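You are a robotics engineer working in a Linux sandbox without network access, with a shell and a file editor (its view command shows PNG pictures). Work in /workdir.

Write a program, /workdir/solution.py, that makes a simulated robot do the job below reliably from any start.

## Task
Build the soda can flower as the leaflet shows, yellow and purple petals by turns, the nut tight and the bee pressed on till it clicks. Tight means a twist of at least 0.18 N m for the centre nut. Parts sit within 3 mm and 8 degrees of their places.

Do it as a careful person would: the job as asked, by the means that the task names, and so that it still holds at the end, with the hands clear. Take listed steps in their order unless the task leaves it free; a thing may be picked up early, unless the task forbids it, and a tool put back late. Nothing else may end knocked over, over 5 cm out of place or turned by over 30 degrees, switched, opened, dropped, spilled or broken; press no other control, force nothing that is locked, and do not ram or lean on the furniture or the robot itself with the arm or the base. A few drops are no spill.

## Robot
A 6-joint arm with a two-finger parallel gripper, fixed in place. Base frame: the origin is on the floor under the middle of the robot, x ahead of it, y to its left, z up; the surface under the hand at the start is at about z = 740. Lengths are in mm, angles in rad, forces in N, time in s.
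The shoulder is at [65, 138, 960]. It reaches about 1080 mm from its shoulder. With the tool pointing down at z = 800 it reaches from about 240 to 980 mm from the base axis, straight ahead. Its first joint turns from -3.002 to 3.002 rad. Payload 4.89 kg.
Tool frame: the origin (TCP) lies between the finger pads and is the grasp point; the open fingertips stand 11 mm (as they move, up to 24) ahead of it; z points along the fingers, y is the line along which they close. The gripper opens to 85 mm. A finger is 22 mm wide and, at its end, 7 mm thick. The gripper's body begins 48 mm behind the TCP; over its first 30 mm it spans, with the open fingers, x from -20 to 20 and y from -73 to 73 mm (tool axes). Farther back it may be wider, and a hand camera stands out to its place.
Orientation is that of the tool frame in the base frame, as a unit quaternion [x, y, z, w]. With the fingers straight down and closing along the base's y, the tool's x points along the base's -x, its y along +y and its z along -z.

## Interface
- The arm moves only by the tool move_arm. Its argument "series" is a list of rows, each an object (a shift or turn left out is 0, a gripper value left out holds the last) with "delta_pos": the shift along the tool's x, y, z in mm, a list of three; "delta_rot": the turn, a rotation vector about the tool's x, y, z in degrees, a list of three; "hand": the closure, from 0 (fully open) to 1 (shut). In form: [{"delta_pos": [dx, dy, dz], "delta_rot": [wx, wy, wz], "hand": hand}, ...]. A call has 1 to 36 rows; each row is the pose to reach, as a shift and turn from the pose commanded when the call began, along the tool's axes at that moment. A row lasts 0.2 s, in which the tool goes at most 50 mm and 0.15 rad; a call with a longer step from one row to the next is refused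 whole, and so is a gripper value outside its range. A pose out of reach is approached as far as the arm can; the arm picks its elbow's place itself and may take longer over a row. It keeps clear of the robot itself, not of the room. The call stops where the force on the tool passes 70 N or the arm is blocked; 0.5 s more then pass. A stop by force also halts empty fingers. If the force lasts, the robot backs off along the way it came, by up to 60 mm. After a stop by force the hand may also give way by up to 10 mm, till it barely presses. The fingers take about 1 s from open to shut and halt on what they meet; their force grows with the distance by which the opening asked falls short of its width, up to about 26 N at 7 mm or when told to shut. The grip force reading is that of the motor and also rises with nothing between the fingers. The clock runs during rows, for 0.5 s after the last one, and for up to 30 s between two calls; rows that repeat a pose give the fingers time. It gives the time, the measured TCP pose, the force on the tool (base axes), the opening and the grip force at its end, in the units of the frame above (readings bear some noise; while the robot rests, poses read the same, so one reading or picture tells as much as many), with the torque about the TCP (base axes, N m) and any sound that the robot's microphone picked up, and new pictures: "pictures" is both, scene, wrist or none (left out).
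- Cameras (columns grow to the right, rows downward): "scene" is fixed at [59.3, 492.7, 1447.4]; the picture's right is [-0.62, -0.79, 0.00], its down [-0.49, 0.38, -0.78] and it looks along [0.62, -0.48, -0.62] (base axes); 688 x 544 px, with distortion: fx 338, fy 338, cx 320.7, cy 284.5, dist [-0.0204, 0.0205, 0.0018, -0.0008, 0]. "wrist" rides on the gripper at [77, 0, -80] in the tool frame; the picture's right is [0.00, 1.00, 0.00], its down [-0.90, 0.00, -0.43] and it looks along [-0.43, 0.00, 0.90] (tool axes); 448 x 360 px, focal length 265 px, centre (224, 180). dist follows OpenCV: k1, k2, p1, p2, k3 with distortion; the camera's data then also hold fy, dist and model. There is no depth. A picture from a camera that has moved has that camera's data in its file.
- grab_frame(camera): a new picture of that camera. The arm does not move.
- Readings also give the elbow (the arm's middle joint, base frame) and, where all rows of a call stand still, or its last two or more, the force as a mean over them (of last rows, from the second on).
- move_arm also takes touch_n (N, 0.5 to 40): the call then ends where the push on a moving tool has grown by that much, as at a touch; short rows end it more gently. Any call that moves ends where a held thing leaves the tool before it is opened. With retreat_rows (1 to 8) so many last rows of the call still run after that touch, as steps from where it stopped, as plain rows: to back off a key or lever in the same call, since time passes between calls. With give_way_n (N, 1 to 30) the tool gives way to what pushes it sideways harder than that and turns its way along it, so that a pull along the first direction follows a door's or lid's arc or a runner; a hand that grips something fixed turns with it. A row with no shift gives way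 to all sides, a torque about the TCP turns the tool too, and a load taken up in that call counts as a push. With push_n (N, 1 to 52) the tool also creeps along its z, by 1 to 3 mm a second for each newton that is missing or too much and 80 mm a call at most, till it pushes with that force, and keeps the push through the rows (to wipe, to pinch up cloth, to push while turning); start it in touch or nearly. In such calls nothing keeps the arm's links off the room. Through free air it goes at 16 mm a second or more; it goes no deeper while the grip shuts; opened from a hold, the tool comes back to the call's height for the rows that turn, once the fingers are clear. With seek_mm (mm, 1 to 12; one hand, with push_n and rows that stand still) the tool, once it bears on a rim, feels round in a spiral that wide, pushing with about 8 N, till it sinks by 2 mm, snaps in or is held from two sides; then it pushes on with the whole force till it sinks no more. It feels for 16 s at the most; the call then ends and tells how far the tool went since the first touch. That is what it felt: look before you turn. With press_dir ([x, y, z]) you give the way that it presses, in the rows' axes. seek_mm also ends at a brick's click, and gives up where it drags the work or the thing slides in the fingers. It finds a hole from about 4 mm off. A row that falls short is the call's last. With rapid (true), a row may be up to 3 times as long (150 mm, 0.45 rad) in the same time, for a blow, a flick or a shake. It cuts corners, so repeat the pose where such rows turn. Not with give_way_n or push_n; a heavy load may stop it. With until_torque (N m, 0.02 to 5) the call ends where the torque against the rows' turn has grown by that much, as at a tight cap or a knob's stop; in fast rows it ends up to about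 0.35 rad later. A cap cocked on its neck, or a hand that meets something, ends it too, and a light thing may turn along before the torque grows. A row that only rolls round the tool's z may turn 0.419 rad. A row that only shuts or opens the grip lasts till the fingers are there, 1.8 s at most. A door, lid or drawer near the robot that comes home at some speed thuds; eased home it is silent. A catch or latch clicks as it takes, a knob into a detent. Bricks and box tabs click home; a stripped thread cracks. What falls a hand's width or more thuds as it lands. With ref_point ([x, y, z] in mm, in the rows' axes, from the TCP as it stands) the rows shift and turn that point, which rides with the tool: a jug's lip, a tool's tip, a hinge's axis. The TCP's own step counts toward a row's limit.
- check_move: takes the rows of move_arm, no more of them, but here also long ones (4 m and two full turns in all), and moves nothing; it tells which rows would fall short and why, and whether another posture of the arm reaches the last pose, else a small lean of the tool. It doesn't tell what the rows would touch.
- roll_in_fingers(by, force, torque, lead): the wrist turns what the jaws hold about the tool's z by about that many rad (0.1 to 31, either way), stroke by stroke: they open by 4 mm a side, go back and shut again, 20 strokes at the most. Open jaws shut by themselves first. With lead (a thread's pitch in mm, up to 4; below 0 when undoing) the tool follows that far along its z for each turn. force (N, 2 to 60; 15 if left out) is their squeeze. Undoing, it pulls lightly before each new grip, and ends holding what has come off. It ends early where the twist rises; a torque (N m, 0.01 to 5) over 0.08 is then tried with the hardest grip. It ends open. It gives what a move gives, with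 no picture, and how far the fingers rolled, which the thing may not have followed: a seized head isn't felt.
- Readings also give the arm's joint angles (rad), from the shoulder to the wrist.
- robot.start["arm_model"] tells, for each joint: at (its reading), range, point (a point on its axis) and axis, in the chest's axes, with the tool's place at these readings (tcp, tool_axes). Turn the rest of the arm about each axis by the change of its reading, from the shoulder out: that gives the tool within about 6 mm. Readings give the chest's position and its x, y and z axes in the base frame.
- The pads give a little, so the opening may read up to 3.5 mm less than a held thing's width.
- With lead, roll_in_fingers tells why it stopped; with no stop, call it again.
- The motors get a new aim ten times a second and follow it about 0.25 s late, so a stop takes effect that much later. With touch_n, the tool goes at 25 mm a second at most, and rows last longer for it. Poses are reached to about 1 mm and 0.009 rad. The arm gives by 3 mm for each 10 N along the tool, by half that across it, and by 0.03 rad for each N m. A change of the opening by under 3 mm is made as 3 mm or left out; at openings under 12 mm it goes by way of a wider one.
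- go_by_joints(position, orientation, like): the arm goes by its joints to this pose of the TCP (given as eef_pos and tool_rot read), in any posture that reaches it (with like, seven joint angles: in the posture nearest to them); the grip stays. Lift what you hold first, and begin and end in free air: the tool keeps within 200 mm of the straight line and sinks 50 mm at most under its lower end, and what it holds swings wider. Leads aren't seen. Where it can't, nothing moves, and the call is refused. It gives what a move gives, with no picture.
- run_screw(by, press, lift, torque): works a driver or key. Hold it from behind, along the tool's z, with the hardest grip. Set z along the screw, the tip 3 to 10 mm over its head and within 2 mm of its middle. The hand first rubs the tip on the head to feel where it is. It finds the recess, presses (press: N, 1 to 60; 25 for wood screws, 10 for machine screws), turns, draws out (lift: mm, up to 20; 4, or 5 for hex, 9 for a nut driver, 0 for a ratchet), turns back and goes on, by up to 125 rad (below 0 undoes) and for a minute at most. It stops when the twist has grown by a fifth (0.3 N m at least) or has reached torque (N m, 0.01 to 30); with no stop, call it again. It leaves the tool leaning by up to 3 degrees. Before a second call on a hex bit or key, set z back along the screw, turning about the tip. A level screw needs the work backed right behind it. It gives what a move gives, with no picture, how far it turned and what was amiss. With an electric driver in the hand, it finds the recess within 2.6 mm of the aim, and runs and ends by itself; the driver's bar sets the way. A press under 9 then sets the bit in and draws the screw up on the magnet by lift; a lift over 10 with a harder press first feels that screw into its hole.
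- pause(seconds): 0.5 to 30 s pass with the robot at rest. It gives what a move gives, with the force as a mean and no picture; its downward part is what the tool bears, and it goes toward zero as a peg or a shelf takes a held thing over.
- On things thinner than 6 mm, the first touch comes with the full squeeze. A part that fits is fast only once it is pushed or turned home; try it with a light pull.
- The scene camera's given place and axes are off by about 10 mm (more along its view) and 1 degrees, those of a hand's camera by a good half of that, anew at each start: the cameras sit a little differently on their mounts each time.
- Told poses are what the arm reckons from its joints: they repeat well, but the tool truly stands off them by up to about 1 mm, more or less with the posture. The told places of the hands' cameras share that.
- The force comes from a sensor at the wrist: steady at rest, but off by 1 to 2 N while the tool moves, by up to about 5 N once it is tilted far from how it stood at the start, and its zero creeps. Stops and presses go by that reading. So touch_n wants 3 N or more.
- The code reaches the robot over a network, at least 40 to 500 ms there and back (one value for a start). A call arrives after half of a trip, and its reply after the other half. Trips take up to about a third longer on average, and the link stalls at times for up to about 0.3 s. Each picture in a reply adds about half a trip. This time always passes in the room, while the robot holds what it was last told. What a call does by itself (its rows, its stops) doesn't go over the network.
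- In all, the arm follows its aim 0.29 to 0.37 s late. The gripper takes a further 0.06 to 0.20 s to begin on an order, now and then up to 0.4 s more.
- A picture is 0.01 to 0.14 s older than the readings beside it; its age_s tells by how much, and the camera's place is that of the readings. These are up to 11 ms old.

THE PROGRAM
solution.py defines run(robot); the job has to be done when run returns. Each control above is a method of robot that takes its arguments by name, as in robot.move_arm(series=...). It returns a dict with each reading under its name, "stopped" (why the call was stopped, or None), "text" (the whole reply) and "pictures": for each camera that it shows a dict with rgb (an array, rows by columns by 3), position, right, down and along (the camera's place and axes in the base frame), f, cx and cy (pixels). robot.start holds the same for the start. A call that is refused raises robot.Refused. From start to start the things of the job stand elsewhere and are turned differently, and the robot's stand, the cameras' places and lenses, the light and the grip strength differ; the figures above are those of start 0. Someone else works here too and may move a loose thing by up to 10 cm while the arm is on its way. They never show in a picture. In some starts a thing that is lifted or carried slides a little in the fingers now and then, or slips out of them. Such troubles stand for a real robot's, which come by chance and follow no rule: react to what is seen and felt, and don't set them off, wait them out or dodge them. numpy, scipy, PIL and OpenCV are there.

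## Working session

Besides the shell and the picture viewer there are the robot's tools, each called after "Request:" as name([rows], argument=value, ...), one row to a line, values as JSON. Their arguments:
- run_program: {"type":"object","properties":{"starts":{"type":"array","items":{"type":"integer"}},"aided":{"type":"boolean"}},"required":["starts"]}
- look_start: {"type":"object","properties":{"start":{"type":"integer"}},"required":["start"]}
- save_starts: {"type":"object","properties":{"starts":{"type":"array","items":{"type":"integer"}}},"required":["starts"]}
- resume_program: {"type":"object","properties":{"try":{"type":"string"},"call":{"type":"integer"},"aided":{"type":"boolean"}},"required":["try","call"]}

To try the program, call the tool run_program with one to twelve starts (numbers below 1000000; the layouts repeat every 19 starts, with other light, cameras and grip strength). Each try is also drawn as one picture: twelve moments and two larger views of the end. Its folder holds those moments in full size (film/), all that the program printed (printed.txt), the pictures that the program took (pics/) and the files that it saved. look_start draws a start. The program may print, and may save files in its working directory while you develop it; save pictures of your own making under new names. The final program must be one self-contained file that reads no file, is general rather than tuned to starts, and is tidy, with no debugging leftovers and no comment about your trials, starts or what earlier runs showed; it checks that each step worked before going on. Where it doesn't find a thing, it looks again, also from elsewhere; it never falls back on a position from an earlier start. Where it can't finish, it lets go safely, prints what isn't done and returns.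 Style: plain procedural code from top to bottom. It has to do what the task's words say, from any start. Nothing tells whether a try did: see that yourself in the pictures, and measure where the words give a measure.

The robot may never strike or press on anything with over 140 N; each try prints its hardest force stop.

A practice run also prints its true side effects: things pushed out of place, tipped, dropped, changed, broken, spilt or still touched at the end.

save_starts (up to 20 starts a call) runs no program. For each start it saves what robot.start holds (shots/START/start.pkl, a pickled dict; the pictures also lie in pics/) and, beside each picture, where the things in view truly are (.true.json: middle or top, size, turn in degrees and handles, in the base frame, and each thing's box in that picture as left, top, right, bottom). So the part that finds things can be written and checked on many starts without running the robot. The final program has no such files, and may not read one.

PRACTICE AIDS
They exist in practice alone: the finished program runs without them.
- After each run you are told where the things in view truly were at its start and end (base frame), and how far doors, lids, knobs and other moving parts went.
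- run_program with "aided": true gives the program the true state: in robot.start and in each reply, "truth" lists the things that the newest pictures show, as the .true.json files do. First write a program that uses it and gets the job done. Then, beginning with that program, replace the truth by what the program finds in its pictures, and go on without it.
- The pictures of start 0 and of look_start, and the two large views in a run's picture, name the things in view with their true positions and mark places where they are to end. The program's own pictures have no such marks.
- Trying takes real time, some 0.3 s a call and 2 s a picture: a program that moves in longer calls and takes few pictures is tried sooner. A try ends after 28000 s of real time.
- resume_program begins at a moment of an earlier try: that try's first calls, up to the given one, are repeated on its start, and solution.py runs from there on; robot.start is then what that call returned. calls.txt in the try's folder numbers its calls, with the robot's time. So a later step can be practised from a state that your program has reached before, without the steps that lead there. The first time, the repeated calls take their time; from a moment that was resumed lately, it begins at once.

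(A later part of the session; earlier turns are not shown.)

```bash
cd /workdir && cat src/60_plan.py src/80_run.py
```

```text
# ---------------------------------------------------------------- keeping clear

ROOMY = 10.0


def spheres_of(kind, pose):
    bulk = np.array(SHAPES[kind].bulk, float)
    return np.column_stack([bulk[:, :3] @ pose[1].T + pose[0], bulk[:, 3]])


def footprint(spheres, margin):
    mask = np.zeros(GRID.shape[:2], np.uint8)
    for sphere in spheres:
        cv2.circle(mask, [int(index) for index in cell_of(sphere)[::-1]], round((sphere[3] + margin) / CELL), 1, -1)
    return mask > 0


def scenery(without=None, built=None):
    """Spheres round the stand, what is built on it and the loose parts."""
    things = [("stand", (state.stand, np.eye(3)))]
    things += [(kind, shifted(pose, state.stand)) for kind, pose in (state.built.values() if built is None else built)]
    things += [(part.kind, part.pose) for part in state.loose if part is not without]
    return np.vstack([spheres_of(kind, pose) for kind, pose in things])


def map_obstacles():
    """Fills racks, leaning leaflets, the wall and all unknown things with points."""
    table = state.table
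    solid = table.top & ~table.bare
    rack = morph(solid & table.wood & ~table.big, cv2.MORPH_OPEN, 6)
    for part in state.loose:
        rack &= part.kind in PETALS or ~footprint(spheres_of(part.kind, part.pose), 8 if part.kind in TUMBLED else 14)
    other = solid & ~footprint(scenery(), 14) & ~morph(rack, cv2.MORPH_DILATE, 18)
    near_clutter = morph(table.big & table.wood, cv2.MORPH_DILATE, 150) & ~morph(table.big, cv2.MORPH_DILATE, 18)
    slim = morph(other & near_clutter & morph(table.top, cv2.MORPH_ERODE, 48), cv2.MORPH_OPEN, 6)
    other = morph(other, cv2.MORPH_OPEN, 12) | morph(slim, cv2.MORPH_DILATE, 18)
    paper = morph(other & table.big & (cv2.blur(table.white.astype(np.float32), (9, 9)) > 0.25), cv2.MORPH_DILATE, 6)
    other |= paper
    height = np.where(other, 910.0, np.where(rack, 758.0, 0.0))
    depth = np.zeros(paper.shape[1])
    for row in range(len(paper)):
        depth = (depth + CELL) * other[row]
        height[row] = np.where(paper[row], np.minimum(TABLE_Z + 1.8 * depth, 1020), height[row])
    wall = np.nonzero(table.bare.any(1))[0].max() + 2
    height[wall:wall + 1] = 1400
    tops = np.column_stack([GRID[height > 0][:, :2], height[height > 0]])
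    rim = height - cv2.erode(height, np.ones((3, 3), np.uint8)) > 15
    sides = [GRID[rim & (height > z)] + (z - TABLE_Z) * UP for z in range(750, 1400, 10)]
    state.obstacles = cKDTree(np.vstack([tops, *sides, [(0, 0, 0)]]))


def hand_spheres(gap):
    """Spheres round the hand in the tool frame; the first twelve are the fingertips."""
    half, tip = gap / 2, fingertip(gap)
    spheres = [(x, s * (half + 3.5), tip - z, 3.5) for s in (-1, 1) for x in (-7.5, 0, 7.5) for z in (3.5, 11)]
    for s in (-1, 1):
        spheres += [(x, s * (half + 7), tip - 22, 7) for x in (-5, 5)]
        spheres += [(0, s * (half + 12), tip - 38, 13), (0, s * max(half + 16, 38), -38, 18),
                    (0, s * (40 + 0.15 * gap), -62, 22), (0, s * 18, -68, 22), (-38, s * 9, -104, 20)]
    return np.array(spheres + [(0, 0, z, 42) for z in (-112, -145, -180, -212)] + [(82, 0, -92, 27), (52, 0, -104, 20)])


def clearance(pose, gap, spheres, load=None):
    """Room in mm round hand, wrist and load at a tool pose; below zero where it collides or is out of reach."""
    p, R = pose
    _, last, spare, links = arm_posture(p, R)
    if spare < 0 or abs(last) > 172:
        return -1000.0
    body = hand_spheres(gap) if load is None else np.vstack([hand_spheres(gap), load])
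    centres = np.vstack([p + body[:, :3] @ R.T, links])
    room = np.minimum(state.obstacles.query(centres, distance_upper_bound=120)[0], centres[:, 2] - TABLE_Z)
    room = np.minimum(room, (cdist(centres, spheres[:, :3]) - spheres[:, 3]).min(1)) - np.r_[body[:, 3], [60] * len(links)]
    room[:12] = np.where(room[:12] < 2, 4 * room[:12] + 4, room[:12] + 10)
    return room.min()


def within_reach(pose, z, pull=0.0):
    """The pose lifted to the height z and drawn towards the robot until the arm reaches it."""
    inward = -unit(level(pose[0] - state.shoulder, 0))
    p = level(pose[0], max(z, pose[0][2])) + pull * inward
    for _ in range(25):
        if -np.inf < arm_posture(p, pose[1])[2] < 12:
            p = p + 12 * inward
    return p, pose[1]


def way_out(pose, back, z, pull):
    """Via poses that draw a low hand back along its fingers and then lift it to the height z."""
    drawn = backed(pose, back * (pose[0][2] < 900))
    return [drawn, within_reach(drawn, z, pull)]


def pace(leg):
    """The length of a row on this leg: short where the hand is low and near the stand."""
    near = any(p[2] < 960 and apart(p, state.stand) < 280 for p, _ in poses_between(*leg))
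    return 24.0 if near else 45.0


def travel(goal, gap=None, look=False):
    """Goes to a tool pose by the first way that has room; tells whether the arm got there."""
    start, spheres = state.aim, scenery()
    load = spheres_of(state.load.kind, state.load.held) if state.load else None
    gaps = np.linspace(finger_gap() if gap is None else gap, finger_gap(), 3)

    def room_at(pose):
        changing = np.ptp(gaps) > 2 and np.linalg.norm(pose[0] - start[0]) < 250
        return min(clearance(pose, width, spheres, load) for width in gaps[:3 if changing else 1])

    wanted = min(18, room_at(start) - 1, room_at(goal) - 1)
    ways = [[]] + [way_out(start, backs[0], z, pull) + way_out(goal, backs[1], z, pull)[::-1]
                   for backs in ((0, 0), (130, 0), (0, 130), (130, 130))
                   for pull in (0, 60, 160) for z in (max(start[0][2], goal[0][2], 880), 1010, 1070)]
    best_room, best_legs = -np.inf, None
    for way in ways:
        corners = [start]
        for via in way:
            if min(np.linalg.norm(via[0] - other[0]) for other in (corners[-1], goal)) > 3:
                corners.append(via)
        legs = list(zip(corners, corners[1:] + [goal]))
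        room = min(room_at(pose) for leg in legs for pose in poses_between(*leg, step=18))
        if room > best_room:
            best_room, best_legs = room, legs
        if room >= wanted:
            break
    poses = [pose for leg in best_legs for pose in poses_between(*leg, pace(leg)) + [leg[1]]]
    return best_room > min(wanted, 0) - 3 and run_poses(poses, gap=gap, look=look)


def roomiest(options, room_of):
    """Of (penalty, choice) pairs the choice with the least penalty, counting lack of room as one too."""
    best_cost, best = np.inf, None
    for penalty, choice in sorted(options, key=lambda option: option[0]):
        if penalty >= best_cost:
            break
        room = room_of(choice)
        if room > 0 and penalty + 3 * max(0.0, ROOMY - room) < best_cost:
            best_cost, best = penalty + 3 * max(0.0, ROOMY - room), choice
    return best, best_cost


def in_shade(target, towards_eye, spheres):
    """Whether one of the spheres hides the target from this direction."""
    offsets = spheres[:, :3] - target
    along = offsets @ towards_eye
    return ((along > 35) & (np.linalg.norm(offsets - along[:, None] * towards_eye, axis=1) < spheres[:, 3] + 16)).any()


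def viewpoint(target, towards_eye, distance, gap=85):
    """A free tool pose whose camera looks at the target from about this direction, past the flower if it is on the table."""
    options, spheres = [], scenery()
    for yaw in range(-180, 180, 20):
        for pitch in (-30, -18, -6, 6, 18, 28):
            R = downward(yaw, pitch)
            back = -R @ CAMERA_AXES[:, 2]
            penalty = angle_between(back, towards_eye) + 0.04 * swing(R, state.aim[1]) + 70 * (target[2] < 790 and in_shade(target, back, spheres))
            options += [(penalty + 0.15 * extra, (target + (distance + extra) * back - R @ CAMERA_AT, R)) for extra in (0, 50, 110)]
    return roomiest(options, lambda pose: clearance(pose, gap, spheres) - 10)[0]


# ---------------------------------------------------------------- the flower's plan

STACK = [("spacer", 52), ("leaves", 68), ("spacer", 80), ("leaves", 96), ("spacer", 108), ("calyx", 124), ("hub", 140)]
SEATS = {"dome": 153.5, "nut": 167.5, "bee": 184.0}


def slot_pose(index, hub):
    return compose(hub, (SLOT_RADIUS * spoke(36 * index) + HUB_THICK * UP, attitude(36 * index)))


def whole_flower():
    """All parts up to the petals at their places, relative to the stand."""
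    stack = [(kind, (z * UP, attitude(state.axis))) for kind, z in STACK]
    return stack + [(PETALS[index % 2], slot_pose(index, stack[-1][1])) for index in range(10)]


def hub_pose():
    return shifted(state.built["hub"][1], state.stand)


def places_for(kind):
    """The poses on the flower that the part may take now, each with its name."""
    if kind in PETALS:
        return [(index, slot_pose(index, hub_pose())) for index in range(PETALS.index(kind), 10, 2) if index not in state.built]
    yaw = heading(hub_pose()[1][:, 0]) if "hub" in state.built else state.axis
    period = 72 if kind == "bee" else SHAPES[kind].period or 12
    return [(kind, (level(state.stand, STEM_TOP + 5), attitude(yaw + offset))) for offset in range(0, 360, period)]


def grips_for(part, to_place):
    """Tool poses in the part's frame by which it can be taken, each with a penalty.

    Between its neighbours on the hub a petal has room only with the fingers in line with its blade.
    """
    shape = SHAPES[part.kind]
    tip = fingertip(shape.width)
    if part.kind in PETALS:
        yaws = [(side + offset, abs(offset) / 2) for side in (90, 270) for offset in (0, -12, 12)]
        yaws = yaws if to_place else [(yaw, 0) for yaw in range(0, 360, 15)]
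    elif part.kind == "leaves":
        yaws = [(side + offset, abs(offset) / 3) for side in (0, 180) for offset in (0, -15, 15, -30, 30)]
    elif part.kind == "bee":
        yaws = [(0, 0), (180, 0)]
    else:
        yaws = [(yaw, 0) for yaw in range(0, 360, 12)]
    grips = []
    for pitch in (0, -10, 10, -20, 20):
        point = (shape.tips + max(0.0, 11 * np.sin(np.radians(abs(pitch))) - 1)) * UP
        for yaw, penalty in yaws:
            R = downward(yaw, pitch)
            grips.append((penalty + abs(pitch) * (1.0 if part.kind in PETALS else 2.5), (point - tip * R[:, 2], R)))
    return grips


def turning_grips(part):
    """Like grips_for, for a tumbled part; the camera has to be on the side that comes up."""
    shape, grips = SHAPES[part.kind], []
    for back, edge in shape.turns:
        up = unit(part.pose[1][2] - (part.pose[1][2] @ back) * back)
        for rank, lean in enumerate(np.radians(shape.leans)):
            z, wide = -np.cos(lean) * up - np.sin(lean) * back, np.cos(lean) * back - np.sin(lean) * up
            point = edge * back + (shape.tips + 22 * np.sin(lean)) * up + 11 * wide
            grips += [(3 * rank + 40 * (1 - s), (point - fingertip(shape.width) * z, np.column_stack([s * wide, np.cross(z, s * wide), z])))
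                      for s in (-1, 1)]
    return grips


def blade_grips(part):
    """Like grips_for, by the upper half of a blade that stands on edge."""
    side, grips = np.sign(part.pose[1][2, 1]), []
    normal = unit(np.array([-0.2, -0.2 * side, 1.0]))
    for x in (42, 34, 50):
        for lean in (0, -15, 15, -30, 30, -50, 50):
            z = turn(lean * normal) @ unit(np.array([0, -side, -0.2]))
            tip = blade([x], [side])[0] + 9 * z
            grips += [((abs(x - 42) + abs(lean)) / 3, (tip - fingertip(0) * z, np.column_stack([np.cross(y, z), y, z]))) for y in (normal, -normal)]
    return grips


def failures_near(pose, distance):
    return sum(np.linalg.norm(pose[0] - tried[0]) < distance and swing(pose[1], tried[1]) < 25 for tried in state.failed)


def grip_room(part, grip, spheres):
    tool = compose(part.pose, grip)
    return min(clearance(backed(tool, distance), SHAPES[part.kind].opening, spheres) for distance in (0, 15, 35, 60))


def place_room(kind, tool, spheres):
    gap = SHAPES[kind].opening if kind in (*PETALS, *TUMBLED) else SHAPES[kind].width
    return min(clearance(shifted(tool, height * UP), gap, spheres) for height in (1, 30))


def choose_grip(part, places=None, built=None):
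    """The best grip that has room on the table and, if places are given, at one of them; and its cost."""
    spheres = scenery(part, built)

    def room_of(grip):
        room = grip_room(part, grip, spheres)
        if room > 0 and places and not any(place_room(part.kind, compose(pose, grip), spheres) > 0 for _, pose in places):
            return -1.0
        return room

    def awkwardness(grip):
        tool = compose(part.pose, grip)
        return abs(arm_posture(*tool)[1]) / 60 + 15 * failures_near(tool, 15)

    if part.kind in TUMBLED:
        grips = blade_grips(part) if part.kind == "petal on edge" else turning_grips(part)
    else:
        grips = grips_for(part, bool(places))
    return roomiest([(penalty + awkwardness(grip), grip) for penalty, grip in grips], room_of)


def elbow_room(without=None):
    """For each place on the table, a penalty for being cramped, near the flower or awkward to reach; and the bare room round it."""
    bare = state.table.bare & ~footprint(scenery(without), 0)
    room = cv2.distanceTransform(np.pad(bare, 1).astype(np.uint8), cv2.DIST_L2, 5)[1:-1, 1:-1] * CELL
    return (np.maximum(0, 105 - room) + np.maximum(0, 290 - np.linalg.norm(GRID - state.stand, axis=2))
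            + np.maximum(0, abs(np.hypot(GRID[..., 0], GRID[..., 1]) - 600) - 200)) / 2, room


def free_spots():
    """Bare places on the table, each with a penalty."""
    penalty, room = elbow_room()
    cost = np.where(room > 45, np.linalg.norm(GRID - state.aim[0], axis=2) / 25 + penalty, np.inf)[::7, ::7].ravel()
    return [(cost[index], GRID[::7, ::7].reshape(-1, 3)[index]) for index in np.argsort(cost)[:50] if cost[index] < np.inf]


def resting_place(part):
    """The best pose in which to set the held part on the table, such that it is easy to take again."""
    shape, spots, spheres, options = SHAPES[part.kind], free_spots(), scenery(), []
    tips = np.array([(x, s * (shape.opening / 2 + 7), fingertip(shape.width)) for x in (-11, 11) for s in (-1, 1)])
    hull = np.vstack([shape.hull, (tips - part.held[0]) @ part.held[1]])
    for penalty, pitch, roll in shape.downs:
        for yaw in range(0, 360, 20):
            R = attitude(yaw, pitch, roll)
            facing = heading(R[:, 0] if abs(R[2, 2]) > 0.7 else -R[:, 2])
            foot = level(-R @ (shape.hull.mean(0)), 1 - (hull @ R[2]).min())
            if (R @ part.held[1].T)[2, 2] < -0.1:
                options += [(penalty + cost + abs(wrap(facing - heading(spot))) / 20, (spot + foot, R)) for cost, spot in spots]
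    return roomiest(options, lambda pose: -1 if failures_near(pose, 120) else place_room(part.kind, compose(pose, inverse(part.held)), spheres))[0]


def pushes_for(part):
    """The ways in which the part can slide to a better place: a penalty, where the fingertips begin, and their stroke."""
    body, others, cramped = spheres_of(part.kind, part.pose), scenery(part), elbow_room(part)[0]
    inland, pushes = morph(state.table.top, cv2.MORPH_ERODE, 40), []

    def room(shift):
        centres = body[:, :3] + shift
        return (np.minimum(state.obstacles.query(centres)[0], (cdist(centres, others[:, :3]) - others[:, 3]).min(1)) - body[:, 3]).min()

    for way in spoke(np.arange(0, 360, 20)):
        offsets = body[:, :3] - part.pose[0]
        in_lane = abs(offsets @ np.cross(UP, way)) < body[:, 3] + 12
        behind = max([8.0, *(body[:, 3] - offsets @ way)[in_lane]]) + 14
        for length in (30, 60, 100):
            if min(room(s * way) for s in range(10, length + 1, 10)) > min(0, room(0 * way)) - 3 and inland[cell_of(part.pose[0] + length * way)]:
                penalty = cramped[cell_of(part.pose[0] + length * way)] + behind / 3
                pushes.append((penalty, level(part.pose[0] - behind * way, TABLE_Z), (length + min(behind, 30) - 8) * way))
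    return pushes


def choose_push(part):
    """The best tool pose from which shut fingers can push the part into the open, and their stroke."""
    options, spheres, others = [], scenery(), scenery(part)
    leans = [(0, 0)] + [(lean, side) for lean in (20, 35, 48) for side in range(0, 360, 30)]
    for penalty, start, stroke in pushes_for(part):
        for lean, side in leans:
            for yaw in range(0, 360, 90):
                R = turn(lean * spoke(side + 90)) @ downward(yaw + (side if lean else heading(stroke)))
                tool = start + (3 + 11 * np.sin(np.radians(lean))) * UP - fingertip(0) * R[:, 2], R
                options.append((penalty + lean / 3, (tool, stroke)))

    def room_of(push):
        tool, stroke = push
        room = -1 if failures_near(tool, 20) else clearance(tool, 0, spheres)
        return room if room < 0 else min(*[clearance(backed(tool, distance), 0, spheres) for distance in (20, 45, 70)],
                                         *[clearance(shifted(tool, share * stroke), 0, others) for share in (0, 0.3, 0.6, 1)])

    return roomiest(options, room_of)[0]
# ---------------------------------------------------------------- the job

def steps_left():
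    """The names and kinds of the parts that the leaflet still asks for, in its order."""
    steps = [("hub" if kind == "hub" else kind + str(seat), kind) for kind, seat in STACK]
    steps += [(index, colour) for first, colour in enumerate(PETALS) for index in range(first, 10, 2)]
    steps += [(kind, kind) for kind in SEATS]
    return [step for step in steps if step[0] not in state.built]


def gets_covered(part):
    """Whether the finished flower would be in the way of taking this part."""
    if part.kind not in (*PETALS, *SEATS) or apart(part.pose[0], state.stand) > 230 or len(steps_left()) < 4:
        return False
    return choose_grip(part, None, whole_flower())[1] > min(choose_grip(part)[1], 150) + 14


def tidy_up():
    """Stands tumbled parts up, and moves parts that lie too near the stand."""
    while True:
        tumbled = sorted((part for part in state.loose if part.kind in TUMBLED), key=lambda part: choose_grip(part)[1])
        part = tumbled[0] if tumbled else next(filter(gets_covered, state.loose), None)
        if part is None or not tumbled and state.shifts > 12:
            return
        shift_part(part)


def do_step(name, kind):
    """Builds in one part of this kind, or first lays it so that it can be."""
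    parts = [part for part in state.loose if part.kind == kind]
    if not parts:
        raise Setback("no " + kind + " is in sight")
    places = places_for(kind)
    part = min(parts, key=lambda part: min(choose_grip(part, places)[1], 200) + 0.01 * apart(part.pose[0], state.stand))
    grip, _ = choose_grip(part, places)
    if grip is None or kind in PETALS and failures_near(compose(part.pose, grip), 15):
        shift_part(part)
        tidy_up()
        return
    pick_up(part, places)
    if kind in PETALS:
        set_petal(part)
    elif kind == "nut":
        screw_nut(part)
    elif kind == "bee":
        press_bee(part)
    else:
        stack_ring(part, name, SEATS["dome"] if kind == "dome" else STACK[len(state.built)][1])
    if "nut" in state.built:
        state.straight = straighten_petals()
    elif "hub" in state.built:
        find_flower()


def free_the_hand():
    """Sets down what is still in the hand."""
    if state.load and finger_gap() > SHAPES[state.load.kind].width / 2:
        rise()
        put_down()
    state.load = None


def look_afresh():
    """Finds the flower and all loose parts."""
    if state.axis is None:
        get_bearings()
        find_flower()
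    else:
        views = look_round()
        find_flower()
        take_stock(views)
        complete_stock(views)
        if "hub" in state.built:
            clear_flower()


def build():
    """Does the leaflet's steps; after a setback it looks round and goes on from what it sees."""
    setbacks, lost = [], True
    while lost or steps_left():
        try:
            if lost:
                free_the_hand()
                look_afresh()
                tidy_up()
                lost = False
            else:
                do_step(*steps_left()[0])
        except Setback as setback:
            print("Setback:", setback)
            lost = True
            setbacks.append((len(state.built), str(setback)))
            if len(setbacks) > 20 or setbacks.count(setbacks[-1]) > 3:
                raise Stuck(setback)


def run(robot):
    state.robot, state.shoulder = robot, np.array(robot.start["chest position"]) + [60, 0, 0]
    state.mount, state.tint, state.axis, state.stand, state.obstacles = np.zeros(6), None, None, 0 * UP, cKDTree([0 * UP])
    state.built, state.loose, state.load, state.failed = {}, [], None, []
    state.clicks, state.shifts, state.straight = 0, 0, False
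    take_reply(robot.start)
    try:
        build()
        print("The flower is built." if state.straight else "Not done: a petal stands crooked in its slot.")
    except (Stuck, robot.Refused) as trouble:
        print("Stopped because", trouble)
        print("Not done:", ", ".join(kind for _, kind in steps_left()) or "the last check")
    try:
        free_the_hand()
    except (Stuck, Setback, robot.Refused) as trouble:
        print("On letting go:", trouble)
    rise()
```

```bash
cd /workdir && sed -n 1,360p src/70_actions.py
```

```text
# ---------------------------------------------------------------- looking

SURVEY = ([(410, y, -12) for y in (280, 80, -120, -320, -520)] + [(570, y, -12) for y in (-520, -320, -120, 80, 280)]
          + [(690, 280, 3), (700, 80, 3), (700, -120, 3), (690, -320, 3), (660, -520, 8)])
EDGES = ([(270, y, 0.3) for y in (320, 110, -100, -310, -520)] + [(480, -700, -0.3), (760, -680, -0.7)]
         + [(1000, y, -0.7) for y in (-420, -120, 180)] + [(760, 420, -0.4), (480, 420, -0.2)])


def go(pose, gap=None, look=False):
    """Travels to the pose; gives the view from there if asked for."""
    if not travel(pose, gap, look):
        raise Setback("the arm found no way through")
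    return take_view(state.reply) if look else None


def look_from(target, towards_eye, distance, gap=85):
    pose = viewpoint(target, towards_eye, distance, gap)
    return [take_view(state.reply)] if pose and travel(pose, gap, look=True) else []


def rise():
    """Draws the hand back and up, clear of all that is on the table."""
    move(backed(state.aim, 30), step=15)
    for _ in range(3):
        if travel(within_reach((state.aim[0], downward(lean_and_yaw(*state.aim)[1])), 1060)):
            return
        feel(backed(state.aim, 50), force=6)
    feel(within_reach(state.aim, 1060), force=8)


def look_round():
    """Takes pictures of the whole table from above."""
    rise()
    replies = []
    for x, y, pitch in SURVEY:
        R = downward(0, pitch)
        if move((np.array([x, y, 1130.0]) - R @ CAMERA_AT, R), gap=85, look=True):
            replies.append(state.reply)
    if state.tint is None:
        state.tint = table_tint([reply["pictures"]["wrist"]["rgb"] for reply in replies[:10]])
    return [take_view(reply) for reply in replies]


def flower_spheres():
    return np.vstack([np.zeros((0, 4))] + [spheres_of(kind, shifted(pose, state.stand)) for kind, pose in state.built.values()])


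def blank_out(view):
    """Marks as hidden what the flower covers in the view."""
    for sphere in flower_spheres():
        depth = (sphere[:3] - view.eye) @ view.axes[:, 2]
        if depth > 40:
            middle = [int(v) for v in project(view, sphere[:3])]
            cv2.circle(view.labels, middle, int(view.f * (sphere[3] + 5) / depth), HIDDEN, -1)
    return view


def still_needed(kind):
    return NEEDED[kind] - sum(built == kind for built, _ in state.built.values())


def is_missing(kind):
    """Whether a part that could be of this kind is neither built in nor known to lie on the table."""
    def short_of(kinds):
        return sum(map(still_needed, kinds)) > sum(part.kind in kinds or TUMBLED.get(part.kind) == kinds for part in state.loose)

    return kind != "stand" and short_of(TUMBLED.get(kind, (kind,))) and (kind not in PETALS or short_of(PETALS))


def take_stock(views):
    """Finds the loose parts in the views."""
    for view in views:
        blank_out(view)
    state.loose = [part for kind in NEEDED if kind != "stand" and still_needed(kind) > 0
                   for part in find_parts(kind, views, SHAPES[kind].sure)[:still_needed(kind)]]


def is_new(part):
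    return all(apart(a, b) > 16 for other in state.loose
               for a, b in [(part.pose[0], other.pose[0]), (middle_of(part.kind, part.pose), middle_of(other.kind, other.pose))])


def candidates(views, least):
    """The missing parts, upright or fallen over, that the views seem to show; the likeliest first."""
    parts = [part for kind in filter(is_missing, SHAPES) for part in find_parts(kind, views, least * SHAPES[kind].sure)]
    return sorted(filter(is_new, parts), key=lambda part: -part.score / SHAPES[part.kind].sure)


def look_at(middle, away, within=50):
    """Looks closely at a place on the table from two sides; tells whether a missing part lies there."""
    close = [blank_out(view) for side in (-35, 35) for view in look_from(middle, UP + 0.7 * spoke(away + side), 180)]
    found = [part for part in candidates(close, 1) if apart(middle_of(part.kind, part.pose), middle) < within][:1]
    state.loose += found
    return bool(found)


def look_closer(views):
    """Looks closely at whatever may be a missing part."""
    for likely in candidates(views, 0.6)[:8]:
        if is_missing(likely.kind) and is_new(likely):
            look_at(middle_of(likely.kind, likely.pose), heading(likely.pose[1][:, 2]))


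def complete_stock(views):
    """Searches for the parts that the views did not show: fallen over, at the table's edges or under the flower."""
    look_closer(views)
    if any(map(is_missing, SHAPES)):
        sights = [(np.array([x, y, TABLE_Z]), UP + lean * spoke(heading((x, y))), 370) for x, y, lean in EDGES]
        sights += [(state.stand + 90 * spoke(side), UP + 0.9 * spoke(side), 290) for side in range(30, 360, 60)]
        views = views + [view for sight in sights for view in look_from(*sight)]
        take_stock(views)
        look_closer(views)


def get_bearings():
    """Maps the table, calibrates the camera and finds the stand and the parts."""
    views = look_round()
    for calibrated in (False, True):
        map_table(views)
        stands, hubs = (find_parts(kind, views, 0.3, 4 if calibrated else 1) for kind in ("stand", "hub"))
        if not stands or not hubs:
            raise Setback("the stand or the hub is not in sight")
        state.stand = level(stands[0].pose[0], TABLE_Z)
        take_stock(views)
        map_obstacles()
        if not calibrated:
            middle = hubs[0].pose[0] + HUB_THICK * UP
            close = [view for side in (-90, 0, 90)
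                     for view in look_from(middle, UP - 0.45 * spoke(heading(middle) + side), 190)]
            for _ in range(3):
                used, error = calibrate(close + views_of(middle, views, 5), hubs[0])
            yaws = [heading(view.R[:, 0]) for view in used]
            if len(used) < 4 or error > 0.6 or np.linalg.norm(spoke(np.array(yaws)).mean(0)) > 0.92:
                raise Setback("the camera is not calibrated")
            for view in views:
                place_camera(view, state.mount)
    complete_stock(views)
    map_obstacles()
    state.axis = arm_posture(state.stand + 200 * UP, downward())[0] + 18


def unblocked(outline, pose, spheres):
    """The outline without the points that the spheres hide from the eye."""
    centres = (spheres[:, :3] - pose[0]) @ pose[1]

    def seen(eye):
        points, tangents = outline(eye)
        offsets = centres - points[:, None]
        along = (offsets * unit(eye - points)[:, None]).sum(2)
        free = ~((along > spheres[:, 3]) & ((offsets ** 2).sum(2) - along ** 2 < spheres[:, 3] ** 2)).any(1)
        return points[free], tangents[free]

    return seen


def in_the_way(view):
    """Spheres round all that may hide a part of the flower in this view."""
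    held = [spheres_of(state.load.kind, compose((view.p, view.R), state.load.held))] if state.load else []
    return np.vstack([flower_spheres(), *held])


def edge_share(outline, pose, views):
    """How much of the outline lies on edges in the views, at this very pose."""
    return fit_pose(outline, pose, views, [0.3] * 6, reaches=(1.5,))[0]


def track_stand(views):
    """Follows the pot and its stem; tells whether the views, and the newest by itself, show them."""
    guess = state.stand, np.eye(3)
    outline = unblocked(lambda eye: joined(stand_outline(eye), stem_outline(eye)), guess, in_the_way(views[0]))
    share, pose = fit_pose(outline, guess, views, [3, 3, 0.3, 0.01, 0.01, 0.01])
    if min(share, edge_share(outline, pose, views[-1:])) < 0.3:
        return False
    state.stand = level(pose[0], TABLE_Z)
    return True


def set_hub(pose, colours):
    """Notes where the hub is, and the petals in its slots."""
    state.stand = level(pose[0], TABLE_Z)
    hub = (pose[0][2] - TABLE_Z) * UP, attitude(heading(pose[1][:, 0]))
    state.built = {name: entry for name, entry in state.built.items() if name not in range(10)}
    state.built["hub"] = "hub", hub
    state.built.update({index: (colour, slot_pose(index, hub)) for index, colour in colours.items()})


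def track_hub(views):
    """Follows the hub on the stem, and the petals with it; tells whether the views show it."""
    colours = {index: state.built[index][0] for index in range(10) if index in state.built}
    free = [index for index in range(10) if index not in colours]
    p, R = hub_pose()
    spheres = in_the_way(views[-1])
    spheres = spheres[spheres[:, 2] > p[2] + 9]
    fits = []
    for yaw in (0, -4, 4, -8, 8, -12, 12, -16, 16):
        guess = p, turn([0, 0, yaw]) @ R
        outline = unblocked(lambda eye: hub_outline(eye, free), guess, spheres)
        share, pose = fit_pose(outline, guess, views, [3, 3, 0.8, 0.3, 0.3, 3], reaches=(5, 3, 2, 1.5))
        fits.append((share * slot_match(pose, views), pose))
    score, pose = max(fits, key=lambda fit: fit[0])
    if score > 0.33:
        outline = unblocked(lambda eye: raised_hub_outline(eye, free), pose, spheres)
        _, pose = fit_pose(outline, pose, list(map(without_wood, views)), [1, 1, 0.8, 0.3, 0.3, 1.5], reaches=(2, 1.5, 1.5))
        set_hub(pose, colours)
    return score > 0.33


def count_petals(views):
    """Reads from the views which slots hold which petals; yellow ones count as the even slots."""
    hub, colours = hub_pose(), {}
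    for index in range(10):
        seats = [compose(slot_pose(index, hub), (z * UP, attitude(0, pitch))) for z, pitch in ((0, 4), (5, 11))]
        score, colour = max((pose_match(SHAPES[colour].marks[:2], seat, views), colour) for colour in PETALS for seat in seats)
        if score > 0.55:
            colours[index] = colour
    if sum(colour != PETALS[index % 2] for index, colour in colours.items()) > len(colours) / 2:
        hub, colours = (hub[0], hub[1] @ attitude(36)), {(index - 1) % 10: colour for index, colour in colours.items()}
    set_hub(hub, colours)


def stray_petal(views):
    """The pose of a petal that lies on the flower, if the views show one: first its knob is sought, then its blade."""
    spheres, hub = flower_spheres(), hub_pose()
    taken = np.array([hub[0]] + [slot_pose(index, hub)[0] for index in range(10) if index in state.built])[:, :2]
    spots = hub[0] + np.array([(x, y, z) for x in range(-64, 65, 2) for y in range(-64, 65, 2) for z in range(20, 43, 2)])
    spots = spots[((cdist(spots, spheres[:, :3]) - spheres[:, 3]).min(1) > 2.5) & (cdist(spots[:, :2], taken).min(1) > 10)]
    browns = colour_match([(4.5 * np.vstack([np.eye(3), -np.eye(3)]), "brown black")], spots, np.eye(3)[None], views)
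    turns = np.array([attitude(yaw, pitch, roll) for yaw in range(0, 360, 6) for pitch in range(-62, 25, 8) for roll in range(-170, 180, 20)])
    fits = []
    while len(fits) < 100 and browns.max() > 0.6:
        distances = np.linalg.norm(spots - spots[browns.argmax()], axis=1)
        feet = spots[(distances < 8) & (browns > browns.max() - 0.1)].mean(0) - KNOB_HEIGHT / 2 * turns[:, :, 2]
        likely = np.argsort(-edge_match(blade_edges(np.arange(16, 66, 5.0)), feet, turns, views))[:33]
        fits += [fit_pose(whole_petal_outline, (feet[index], turns[index]), views, [2, 2, 2, 5, 5, 5]) for index in likely]
        browns = browns * (distances > 8)
    fits = [fit for fit in fits if fit[0] > 0.55 and cdist([fit[1][0][:2]], taken).min() > 8]
    return max(fits, key=lambda fit: fit[0])[1] if fits else None


def crooked_petals(views):
    """The poses of the petals that stand too high or askew in their slots."""
    crooked = []
    for index in [index for index in range(10) if index in state.built]:
        seat = slot_pose(index, hub_pose())
        guesses = [compose(seat, (z * UP, attitude(0, pitch))) for z, pitch in ((0, 2), (4, 10), (2, -6))]
        share, pose = max((fit_pose(petal_outline, guess, views, [0.5, 0.5, 2, 1.5, 4, 2], seat[1]) for guess in guesses), key=lambda fit: fit[0])
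        if share > 0.6 and (pose[0][2] - seat[0][2] > 2.8 or swing(pose[1], seat[1]) > 7.5):
            crooked.append(pose)
    return crooked


def is_seated(name, views):
    """Whether the views show a part of the stack at its place on the stem."""
    kind, pose = state.built[name]
    shape, (p, R) = SHAPES[kind], shifted(pose, state.stand)
    guesses = [(p, attitude(yaw) @ R) for yaw in ((0, -8, 8, -16, 16, -24, 24) if shape.period else (0,))]
    share, pose = max((fit_pose(shape.outline, guess, views, [0.5, 0.5, 1.5, 0.5, 0.5, 4]) for guess in guesses), key=lambda fit: fit[0])
    return share > 0.35 and abs(pose[0][2] - p[2]) < 3.5 and pose_match(shape.marks[:1], pose, views) > 0.25


def track_flower(views):
    return track_hub(views) if "hub" in state.built else track_stand(views)


def stem_top(view):
    """Where the stem's end is, by a view from above and by what stands round it."""
    share, pose = fit_pose(stem_outline, (state.stand, np.eye(3)), [view], [1, 1, 0.01, 0.01, 0.01, 0.01], reaches=(3, 2, 1.5))
    seen = share > 0.55 and apart(pose[0], state.stand) < 2
    return level((pose[0] + state.stand) / 2 if seen else state.stand, STEM_TOP)


def find_flower():
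    """Looks for the stand, or the hub once it is on, from two sides; gives the views."""
    kind = "hub" if "hub" in state.built else "stand"
    height, distance, marks = (894, 190, SHAPES[kind].marks[::2]) if kind == "hub" else (850, 250, SHAPES[kind].marks)
    for _ in range(3):
        views = [view for side in (-50, 50)
                 for view in look_from(level(state.stand, height), UP - 0.5 * spoke(heading(state.stand) + side), distance)]
        if views and track_flower(views):
            if kind == "hub":
                count_petals(views)
            return views
        wide = look_from(level(state.stand, height), UP - 0.3 * spoke(heading(state.stand)), 310)
        foot = hub_pose()[0] if kind == "hub" else state.stand
        guesses = [(foot + [x, y, 0], np.eye(3)) for x in range(-130, 131, 5) for y in range(-130, 131, 5)]
        if wide:
            state.stand = level(search_pose(marks, guesses, wide, [3, 3, 0, 0, 0, 0])[1][0], TABLE_Z)
    raise Setback("the " + kind + " is not to be found")


def recheck(part, views):
    """Measures a loose part anew in close views; one that was found again after a doubt is doubted less."""
    shape, views = SHAPES[part.kind], list(map(blank_out, views))
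    guesses = part.pose, search_pose(shape.marks, [part.pose], views, spread_of(part.kind, 2.3, 3))[1]
    score, pose = max((measure_part(part.kind, guess, views) for guess in guesses), key=lambda fit: fit[0])
    newest = max(pose_match(shape.marks, pose, views[-1:]) / 0.5, edge_share(shape.outline, pose, views[-1:]) / 0.35)
    if min(score / (0.72 * shape.sure), newest) < 0.7 ** failures_near(part.pose, 10):
        state.failed.append(part.pose)
        raise Setback("the " + part.kind + " is not where it was")
    part.score, part.pose = score, pose


def check_hold(part, view):
    """Measures how the part sits in the fingers, unless an earlier view showed that better and it has not slid since."""
    shape, view = SHAPES[part.kind], in_hand(view)
    if part.kind in PETALS:
        outline, spread, view = held_petal_outline, [0.5, 0.3, 0.4, 0.7, 1.5, 3], without_wood(view)
    else:
        outline, spread = shape.outline, [1.5, 0.3, 0.7, 0.3, 1.5, 3 if shape.period else 0.01]
    (p, R), fits = part.gripped, []
    for slide in (0, 2.5, 4.5, 6.5):
        for yaw in (0, -5, 5, -10, 10) if shape.period and part.kind != "bee" else (0,):
            share, pose = fit_pose(outline, (p + slide * UP, R @ attitude(yaw)), [view], spread)
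            fits.append((share - 0.005 * abs(yaw) - 0.08 * (slide > 0) - 0.06 * (pose[0][0] - p[0]) ** 2, share, pose))
    _, share, pose = max(fits, key=lambda fit: fit[0])
    if share > part.clearness or share > 0.6 and differs(pose, part.held):
        part.held, part.clearness = pose, share


def differs(a, b):
    return np.linalg.norm(a[0] - b[0]) > 1.2 or swing(a[1], b[1]) > 2.5


def has_shifted(petal, view):
    """Whether the view shows that the held petal has turned or slid since it was measured."""
    (p, R), view, fits = petal.held, without_wood(in_hand(view)), []
    for slide, yaw in [(0, yaw) for yaw in (0, -3, 3, -6, 6, -10, 10)] + [(2.5, 0), (5, 0)]:
        share, pose = fit_pose(petal_top_outline, (p + slide * UP, R @ attitude(yaw)), [view], [0.3, 0.1, 0.2, 0.2, 0.3, 3])
        fits.append((share - 0.1 * (slide > 0), pose))
    return differs(max(fits, key=lambda fit: fit[0])[1], petal.held)


# ---------------------------------------------------------------- handling

def grip_pose(part, places):
    grip, _ = choose_grip(part, places)
    if grip is None:
        raise Setback("the " + part.kind + " cannot be gripped where it lies")
    return grip


def pick_up(part, places=None):
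    """Looks closely at the part, grips it and lifts it."""
    shape, views = SHAPES[part.kind], []
    grip = grip_pose(part, places)
    if shape.play or part.kind in TUMBLED:
        side = part.pose[1][:, 1] * np.sign((state.aim[0] - part.pose[0]) @ part.pose[1][:, 1])
        side = spoke(heading(part.pose[1][:, 2]) + 35) if part.kind in TUMBLED else side
        views += look_from(middle_of(part.kind, part.pose), UP + 0.8 * side, 170)
    tool = compose(part.pose, grip)
    wide = 60 if shape.play and clearance(backed(tool, 60), 60, scenery(part)) > 0 else shape.opening
    views.append(go(backed(tool, 60), wide, look=True))
    recheck(part, views)
    grip = grip_pose(part, places)
    go(backed(compose(part.pose, grip), 60), shape.opening)
    state.failed.append(compose(part.pose, grip))
    if not move(backed(compose(part.pose, grip), 22), step=20, look=True):
        raise Setback("the hand met something over the " + part.kind)
    recheck(part, views + [take_view(state.reply)])
    take_hold(part, grip)
```

```bash
cd /workdir && sed -n 360,690p src/70_actions.py
```

```text
    take_hold(part, grip)


def take_hold(part, grip):
    """Comes down on the part from just above, grips it and lifts it."""
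    shape, tool = SHAPES[part.kind], compose(part.pose, grip)
    if not feel(tool) and np.linalg.norm(tool_pose()[0] - tool[0]) > 2:
        raise Setback("the fingers met something at the " + part.kind)
    gap = set_gap(48 if part.kind == "dome" else 0)
    if gap < 0.5 or abs(gap - shape.width) > 2.5:
        set_gap(shape.opening)
        raise Setback("the fingers missed the " + part.kind)
    state.failed.pop()
    p, R = compose(inverse(tool_pose()), part.pose)
    part.held = part.gripped = p - [0, p[1] - inverse(grip)[0][1], 0], R
    part.clearness = 0.3
    state.loose = [other for other in state.loose if other is not part]
    state.load = part
    out = part.pose[1][:, 2] if part.kind in PETALS else UP
    if not (move(shifted(state.aim, 16 * out), step=5) and move(within_reach(state.aim, state.aim[0][2] + 30), step=15)):
        raise Setback("the " + part.kind + " did not come along")


def holding_at(pose):
    """The tool pose that holds the load at this pose."""
    return compose(pose, inverse(state.load.held))


def imbalance(index):
    """How lopsided the hub is loaded with one more petal in this slot."""
    return np.linalg.norm(sum(spoke(36 * slot) for slot in range(10) if slot == index or slot in state.built))


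def best_place(places, height, drawback=lambda name: 0.0):
    """Of the named poses the one that the hand reaches with most ease."""
    spheres = scenery()
    options = []
    for name, pose in places:
        last = arm_posture(*holding_at(shifted(pose, height * UP)))[1]
        options.append((abs(last - arm_posture(*state.aim)[1]) / 30 + abs(last) / 60 + 30 * drawback(name), (name, pose)))
    place, _ = roomiest(options, lambda place: place_room(state.load.kind, holding_at(shifted(place[1], height * UP)), spheres))
    if place is None:
        raise Setback("there is no room to place the " + state.load.kind)
    return place


def let_go(gap, clear):
    """Opens the fingers and draws them straight back."""
    set_gap(gap)
    state.load = None
    return move(backed(state.aim, clear), step=8, look=True)


def find_again(middle, away, within):
    if not look_at(middle, away, within):
        raise Setback("a part is not where it was left")


def put_down():
    """Sets the load on the table, the right way up if the hand can hold it so, and looks how it lies."""
    part = state.load
    pose = resting_place(part)
    if pose is None:
        raise Stuck("there is no room to set the " + part.kind + " down")
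    state.failed.append(pose)
    go(holding_at(shifted(pose, 40 * UP)))
    go(holding_at(shifted(pose, 14 * UP)))
    state.failed.pop()
    feel(holding_at(pose), step=3)
    let_go(SHAPES[part.kind].opening, 40)
    middle = middle_of(part.kind, pose)
    find_again(level(middle, TABLE_Z + 10), heading(-middle), 60)


def lift_away(petal):
    """Takes a petal from a cramped place and sets it down in the open."""
    shape, grip = SHAPES[petal.kind], grip_pose(petal, None)
    state.failed.append(compose(petal.pose, grip))
    view = go(backed(compose(petal.pose, grip), 40), shape.opening, look=True)
    if edge_share(shape.outline, petal.pose, [view]) < 0.25:
        raise Setback("the petal is not where it was")
    take_hold(petal, grip)
    put_down()


def clear_flower():
    """Looks at the flower from all round, and takes off any petal that has jumped out of its slot and lies on it."""
    for _ in range(5):
        if not any(map(is_missing, PETALS)):
            return
        views = find_flower()
        views += [view for side in (110, 180, -110, 0)
                  for view in look_from(level(state.stand, 900), UP - 0.6 * spoke(heading(state.stand) + side), 180)]
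        count_petals(views)
        pose = stray_petal(views)
        if pose is None:
            return
        lift_away(SimpleNamespace(kind=PETALS[0] if pose[1][2, 2] > 0.55 else "petal on edge", pose=pose))


def push_out(part):
    """Slides a part that cannot be gripped where it lies into the open, with shut fingers."""
    push = choose_push(part)
    if push is None:
        raise Setback("the " + part.kind + " cannot be reached where it lies")
    tool, stroke = push
    state.failed.append(tool)
    go(backed(tool, 70), 0)
    if feel(tool):
        feel(shifted(tool, stroke), force=7)
        move(shifted(state.aim, -6 * unit(stroke)), step=6)
    move(backed(state.aim, 30), step=10)
    state.loose = [other for other in state.loose if other is not part]
    middle = level(part.pose[0] + stroke - 12 * unit(stroke), TABLE_Z + 10)
    find_again(middle, heading(middle - state.stand), 110)


def shift_part(part):
    """Brings a part to a better place on the table, or turns it the right way up."""
    state.shifts += 1
    if state.shifts > 24:
        raise Stuck("the " + part.kind + " does not come to lie well")
    if choose_grip(part)[0]:
        pick_up(part)
        put_down()
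        return
    if part.kind == "petal on its side":
        part.kind = "petal on edge"
    if choose_grip(part)[0]:
        lift_away(part)
    else:
        push_out(part)


def show_load(pose):
    """Holds the load at this pose and measures how it sits in the fingers; gives the view."""
    part = state.load
    go(holding_at(pose))
    run_poses([state.aim], look=True)
    if abs(finger_gap() - SHAPES[part.kind].width) > 2.5:
        raise Setback("the " + part.kind + " has slipped in the fingers")
    view = take_view(state.reply)
    check_hold(part, view)
    return view


def line_up(pose, earlier=()):
    """Holds the load at this pose and measures it and the flower, in this view and the earlier ones."""
    views = [*earlier, show_load(pose)]
    if not track_flower(views):
        raise Setback("the flower is not where it was")
    return views


def hole_miss(hole, goal):
    """How far the held part's hole, at this height in it, is off the goal."""
    error = compose(compose(tool_pose(), state.load.held), (hole * UP, np.eye(3)))[0] - goal
    return error, np.hypot(error[0], error[1]) / 0.25


def thread(part, seat, lowest=892.0):
    """Leads the held part down the stem until it is at its seat, the TCP is at its lowest or it meets something."""
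    _, (_, R) = best_place(places_for(part.kind), 0)
    ahead, aside = (unit(level(holding_at((UP, R))[1][:, axis], 0)) for axis in (0, 1))
    hole = DOME_HOLE if part.kind == "dome" else 0.0
    back = 62 if part.kind in ("leaves", "calyx", "hub") else 40
    for offset in (0 * ahead, 1.2 * ahead, -1.2 * ahead, aside, -aside, 2.4 * ahead, -2.4 * ahead):
        top = stem_top(line_up((level(state.stand, STEM_TOP + 22) - back * ahead, R))[0]) + offset
        move(holding_at((top + 14 * UP, R)))
        height = 2.5 + hover(holding_at((top + (2.5 - hole) * UP, R)), lambda: hole_miss(hole, top + 2.5 * UP))[2]
        feel(shifted(state.aim, -(height + 6) * UP), step=3, force=7)
        if compose(tool_pose(), part.held)[0][2] + hole < STEM_TOP - 4:
            feel(holding_at((level(top, max(TABLE_Z + seat, lowest - part.held[0][2])), R)), force=6)
            return R
        move(holding_at((top + 14 * UP, R)), step=5)
    raise Setback("the " + part.kind + " did not go onto the stem")


def stack_ring(part, name, seat):
    """Slides a spacer, a collar, the hub or the dome down the stem; the fingers stay above the petals' knobs."""
    R = thread(part, seat + 1.5, 933.5 if name == "dome" else 892)
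    state.built[name] = part.kind, (seat * UP, R)
    let_go(SHAPES[part.kind].width + (6 if name == "dome" else 12), STEM_TOP + 35 - state.aim[0][2])
    if not (is_seated(name, [take_view(state.reply)]) or any(is_seated(name, [view]) for view in find_flower())):
        del state.built[name]
        raise Setback("the " + part.kind + " is not at its place on the stem")


def touch_stem(R):
    """Sets the held petal's tab on the stem's end, unless the bee is on; gives the TCP's height there."""
    top = level(hub_pose()[0], STEM_TOP - TAB[2])
    expected = holding_at((top, R))[0][2]
    if "bee" in state.built:
        return expected
    move(holding_at((top + 8 * UP, R)), step=20)
    feel(holding_at((top - 6 * UP, R)), step=3)
    heights = []
    for _ in range(2):
        run_poses([shifted(state.aim, -0.8 * UP)] * 2)
        heights.append(tool_pose()[0][2])
    move(holding_at((top + 8 * UP, R)), step=4)
    if abs(np.mean(heights) - expected) > 3:
        raise Setback("the petal's tab did not meet the stem where it should")
    return np.mean(heights)


def tab_offset(view, index, touched):
    """Where the view shows the held tab's end, in the axes of its slot.

    One view does not tell how far off the tab is; the height at which it touched the stem does.
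    """
    p, R = guess = hub_pose()
    free, spheres = [slot for slot in range(10) if slot not in state.built], in_the_way(view)
    outline = unblocked(lambda eye: hub_outline(eye, free), guess, spheres[spheres[:, 2] > p[2] + 9])
    share, hub = fit_pose(outline, guess, [view], [2, 2, 0.3, 0.05, 0.05, 3])
    if share < 0.3:
        raise Setback("the flower is not where it was")
    mouth, axes = slot_pose(index, hub)
    p, R = compose((view.p, view.R), state.load.held)
    near_edge = np.array([(x, np.sign((view.eye - p) @ R[:, 1]) * TAB[1], TAB[2]) for x in np.linspace(-3, 3, 13)])
    pixel = project(view, p + R @ TAB_END) + [0, brightening(view, p + near_edge @ R.T) - 0.1]
    return (on_level(view, pixel, mouth[2] + view.p[2] - touched + STEM_OVER_HUB) - mouth) @ axes


def tab_miss(index, touched):
    """How far the held tab's end is off its place just over the slot."""
    error = tab_offset(take_view(state.reply), index, touched) - TAB_AIM
    return slot_pose(index, hub_pose())[1] @ error, max(abs(error) / (0.09, 0.15, 0.7))


def size_up(petal):
    """Measures the held petal and the hub from several sides; gives the free slot of its colour that it is to go into."""
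    index, seat = best_place(places_for(petal.kind), 0, imbalance)
    for angle in (0, -50, 50, 180):
        pose = shifted(seat, 55 * spoke(36 * index + angle + heading(hub_pose()[1][:, 0])) + 62 * UP)
        if petal.clearness < 0.75 and place_room(petal.kind, holding_at(pose), scenery()) > 5:
            show_load(pose)
    views, across = [], seat[1][:, 1]
    for shift in (45 * UP + 22 * across, 45 * UP - 22 * across, 62 * UP):
        views = line_up(shifted(slot_pose(index, hub_pose()), shift), views)
    if petal.clearness < 0.4 or np.linalg.norm(petal.held[0] - petal.gripped[0]) > 3.5:
        raise Setback("the " + petal.kind + " petal has slid in the fingers")
    return index


def set_petal(petal):
    """Lowers the held petal's tab into a slot without touching the hub, which would shake out the others."""
    for _ in range(4):
        index = size_up(petal)
        seat = slot_pose(index, hub_pose())
        touched = touch_stem(seat[1])
        p, R = holding_at(shifted(seat, seat[1] @ TAB_AIM))
        move((level(p, touched + 8), R), step=20)
        hover((level(p, touched - STEM_OVER_HUB + TAB_AIM[2]), R), lambda: tab_miss(index, touched), look=True)
        if not has_shifted(petal, take_view(state.reply)):
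            break
        move(shifted(state.aim, 20 * UP), step=5)
        petal.clearness = 0.3
    else:
        raise Setback("the " + petal.kind + " petal does not sit still in the fingers")
    mouth = touched - STEM_OVER_HUB
    if not (sink(mouth - np.array([0.6, 2.5, 3.8, 5.1]), 1.7) and sink(mouth - np.array([7.2, 9.3, 11.3]), 3)):
        move(shifted(state.aim, 20 * UP), step=3)
        raise Setback("the " + petal.kind + " petal did not go into its slot")
    if tool_pose()[0][2] > mouth + TAB[2] + 1:
        sink([state.aim[0][2] - 0.6], 3)
    state.built[index] = petal.kind, shifted(slot_pose(index, hub_pose()), -state.stand)
    let_go(18.5, 30)


def screw_nut(part):
    """Runs the nut down the thread until it is tight."""
    thread(part, SEATS["nut"])
    state.built["nut"] = "nut", (SEATS["nut"] * UP, np.eye(3))
    state.load = None
    slide = part.held[0][2] - part.gripped[0][2]
    if slide > 1.5:
        set_gap(36)
        feel(backed(state.aim, -slide), step=2)
    for _ in range(6):
        reply = take_reply(state.robot.roll_in_fingers(by=20, force=20, torque=0.22, lead=1.25))
        on_nut = finger_gap() > SHAPES["nut"].width
        tight = on_nut and "rose to the torque" in (reply["stopped"] or "")
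        if tight or not on_nut:
            break
    move(backed(state.aim, 45), step=10, look=True)
    if not (tight and (is_seated("nut", [take_view(state.reply)]) or is_seated("nut", find_flower()))):
        del state.built["nut"]
        raise Stuck("the nut is not down on the dome" if tight else "the nut does not get tight")


def press_petal(pose):
    """Presses on a petal's knob with shut fingers; the hub has to be clamped by the nut."""
    top, spheres = pose[0] + KNOB_HEIGHT * pose[1][:, 2], scenery()
    tools = [(top + (fingertip(0) + 12) * UP, downward(heading(pose[1][:, 0]) + side)) for side in (90, 270, 0, 180)]
    tool, _ = roomiest([(abs(arm_posture(*tool)[1]) / 60, tool) for tool in tools], lambda tool: clearance(tool, 0, spheres))
    if tool:
        go(shifted(tool, 40 * UP), 0)
        feel(shifted(tool, -22 * UP), force=5)
        move(shifted(tool, 40 * UP), step=10)


def straighten_petals():
    """Presses home the petals that stand crooked; tells whether all sit well then."""
    for _ in range(3):
        crooked = crooked_petals(find_flower())
        if not crooked:
            return True
        for pose in crooked:
            press_petal(pose)
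    return False


def press_bee(part):
    """Presses the bee's cap onto the stem's end until it clicks."""
    clicks = state.clicks
    R = thread(part, SEATS["bee"])
    for _ in range(16):
        if state.clicks == clicks and abs(state.reply["wrist_force"][2]) < 48:
            move(shifted(state.aim, -2 * UP), step=2)
    if state.clicks == clicks:
        move(shifted(state.aim, 40 * UP), step=5)
        raise Setback("the bee did not click")
    state.built["bee"] = "bee", (SEATS["bee"] * UP, R)
    let_go(SHAPES["bee"].opening, 45)
```

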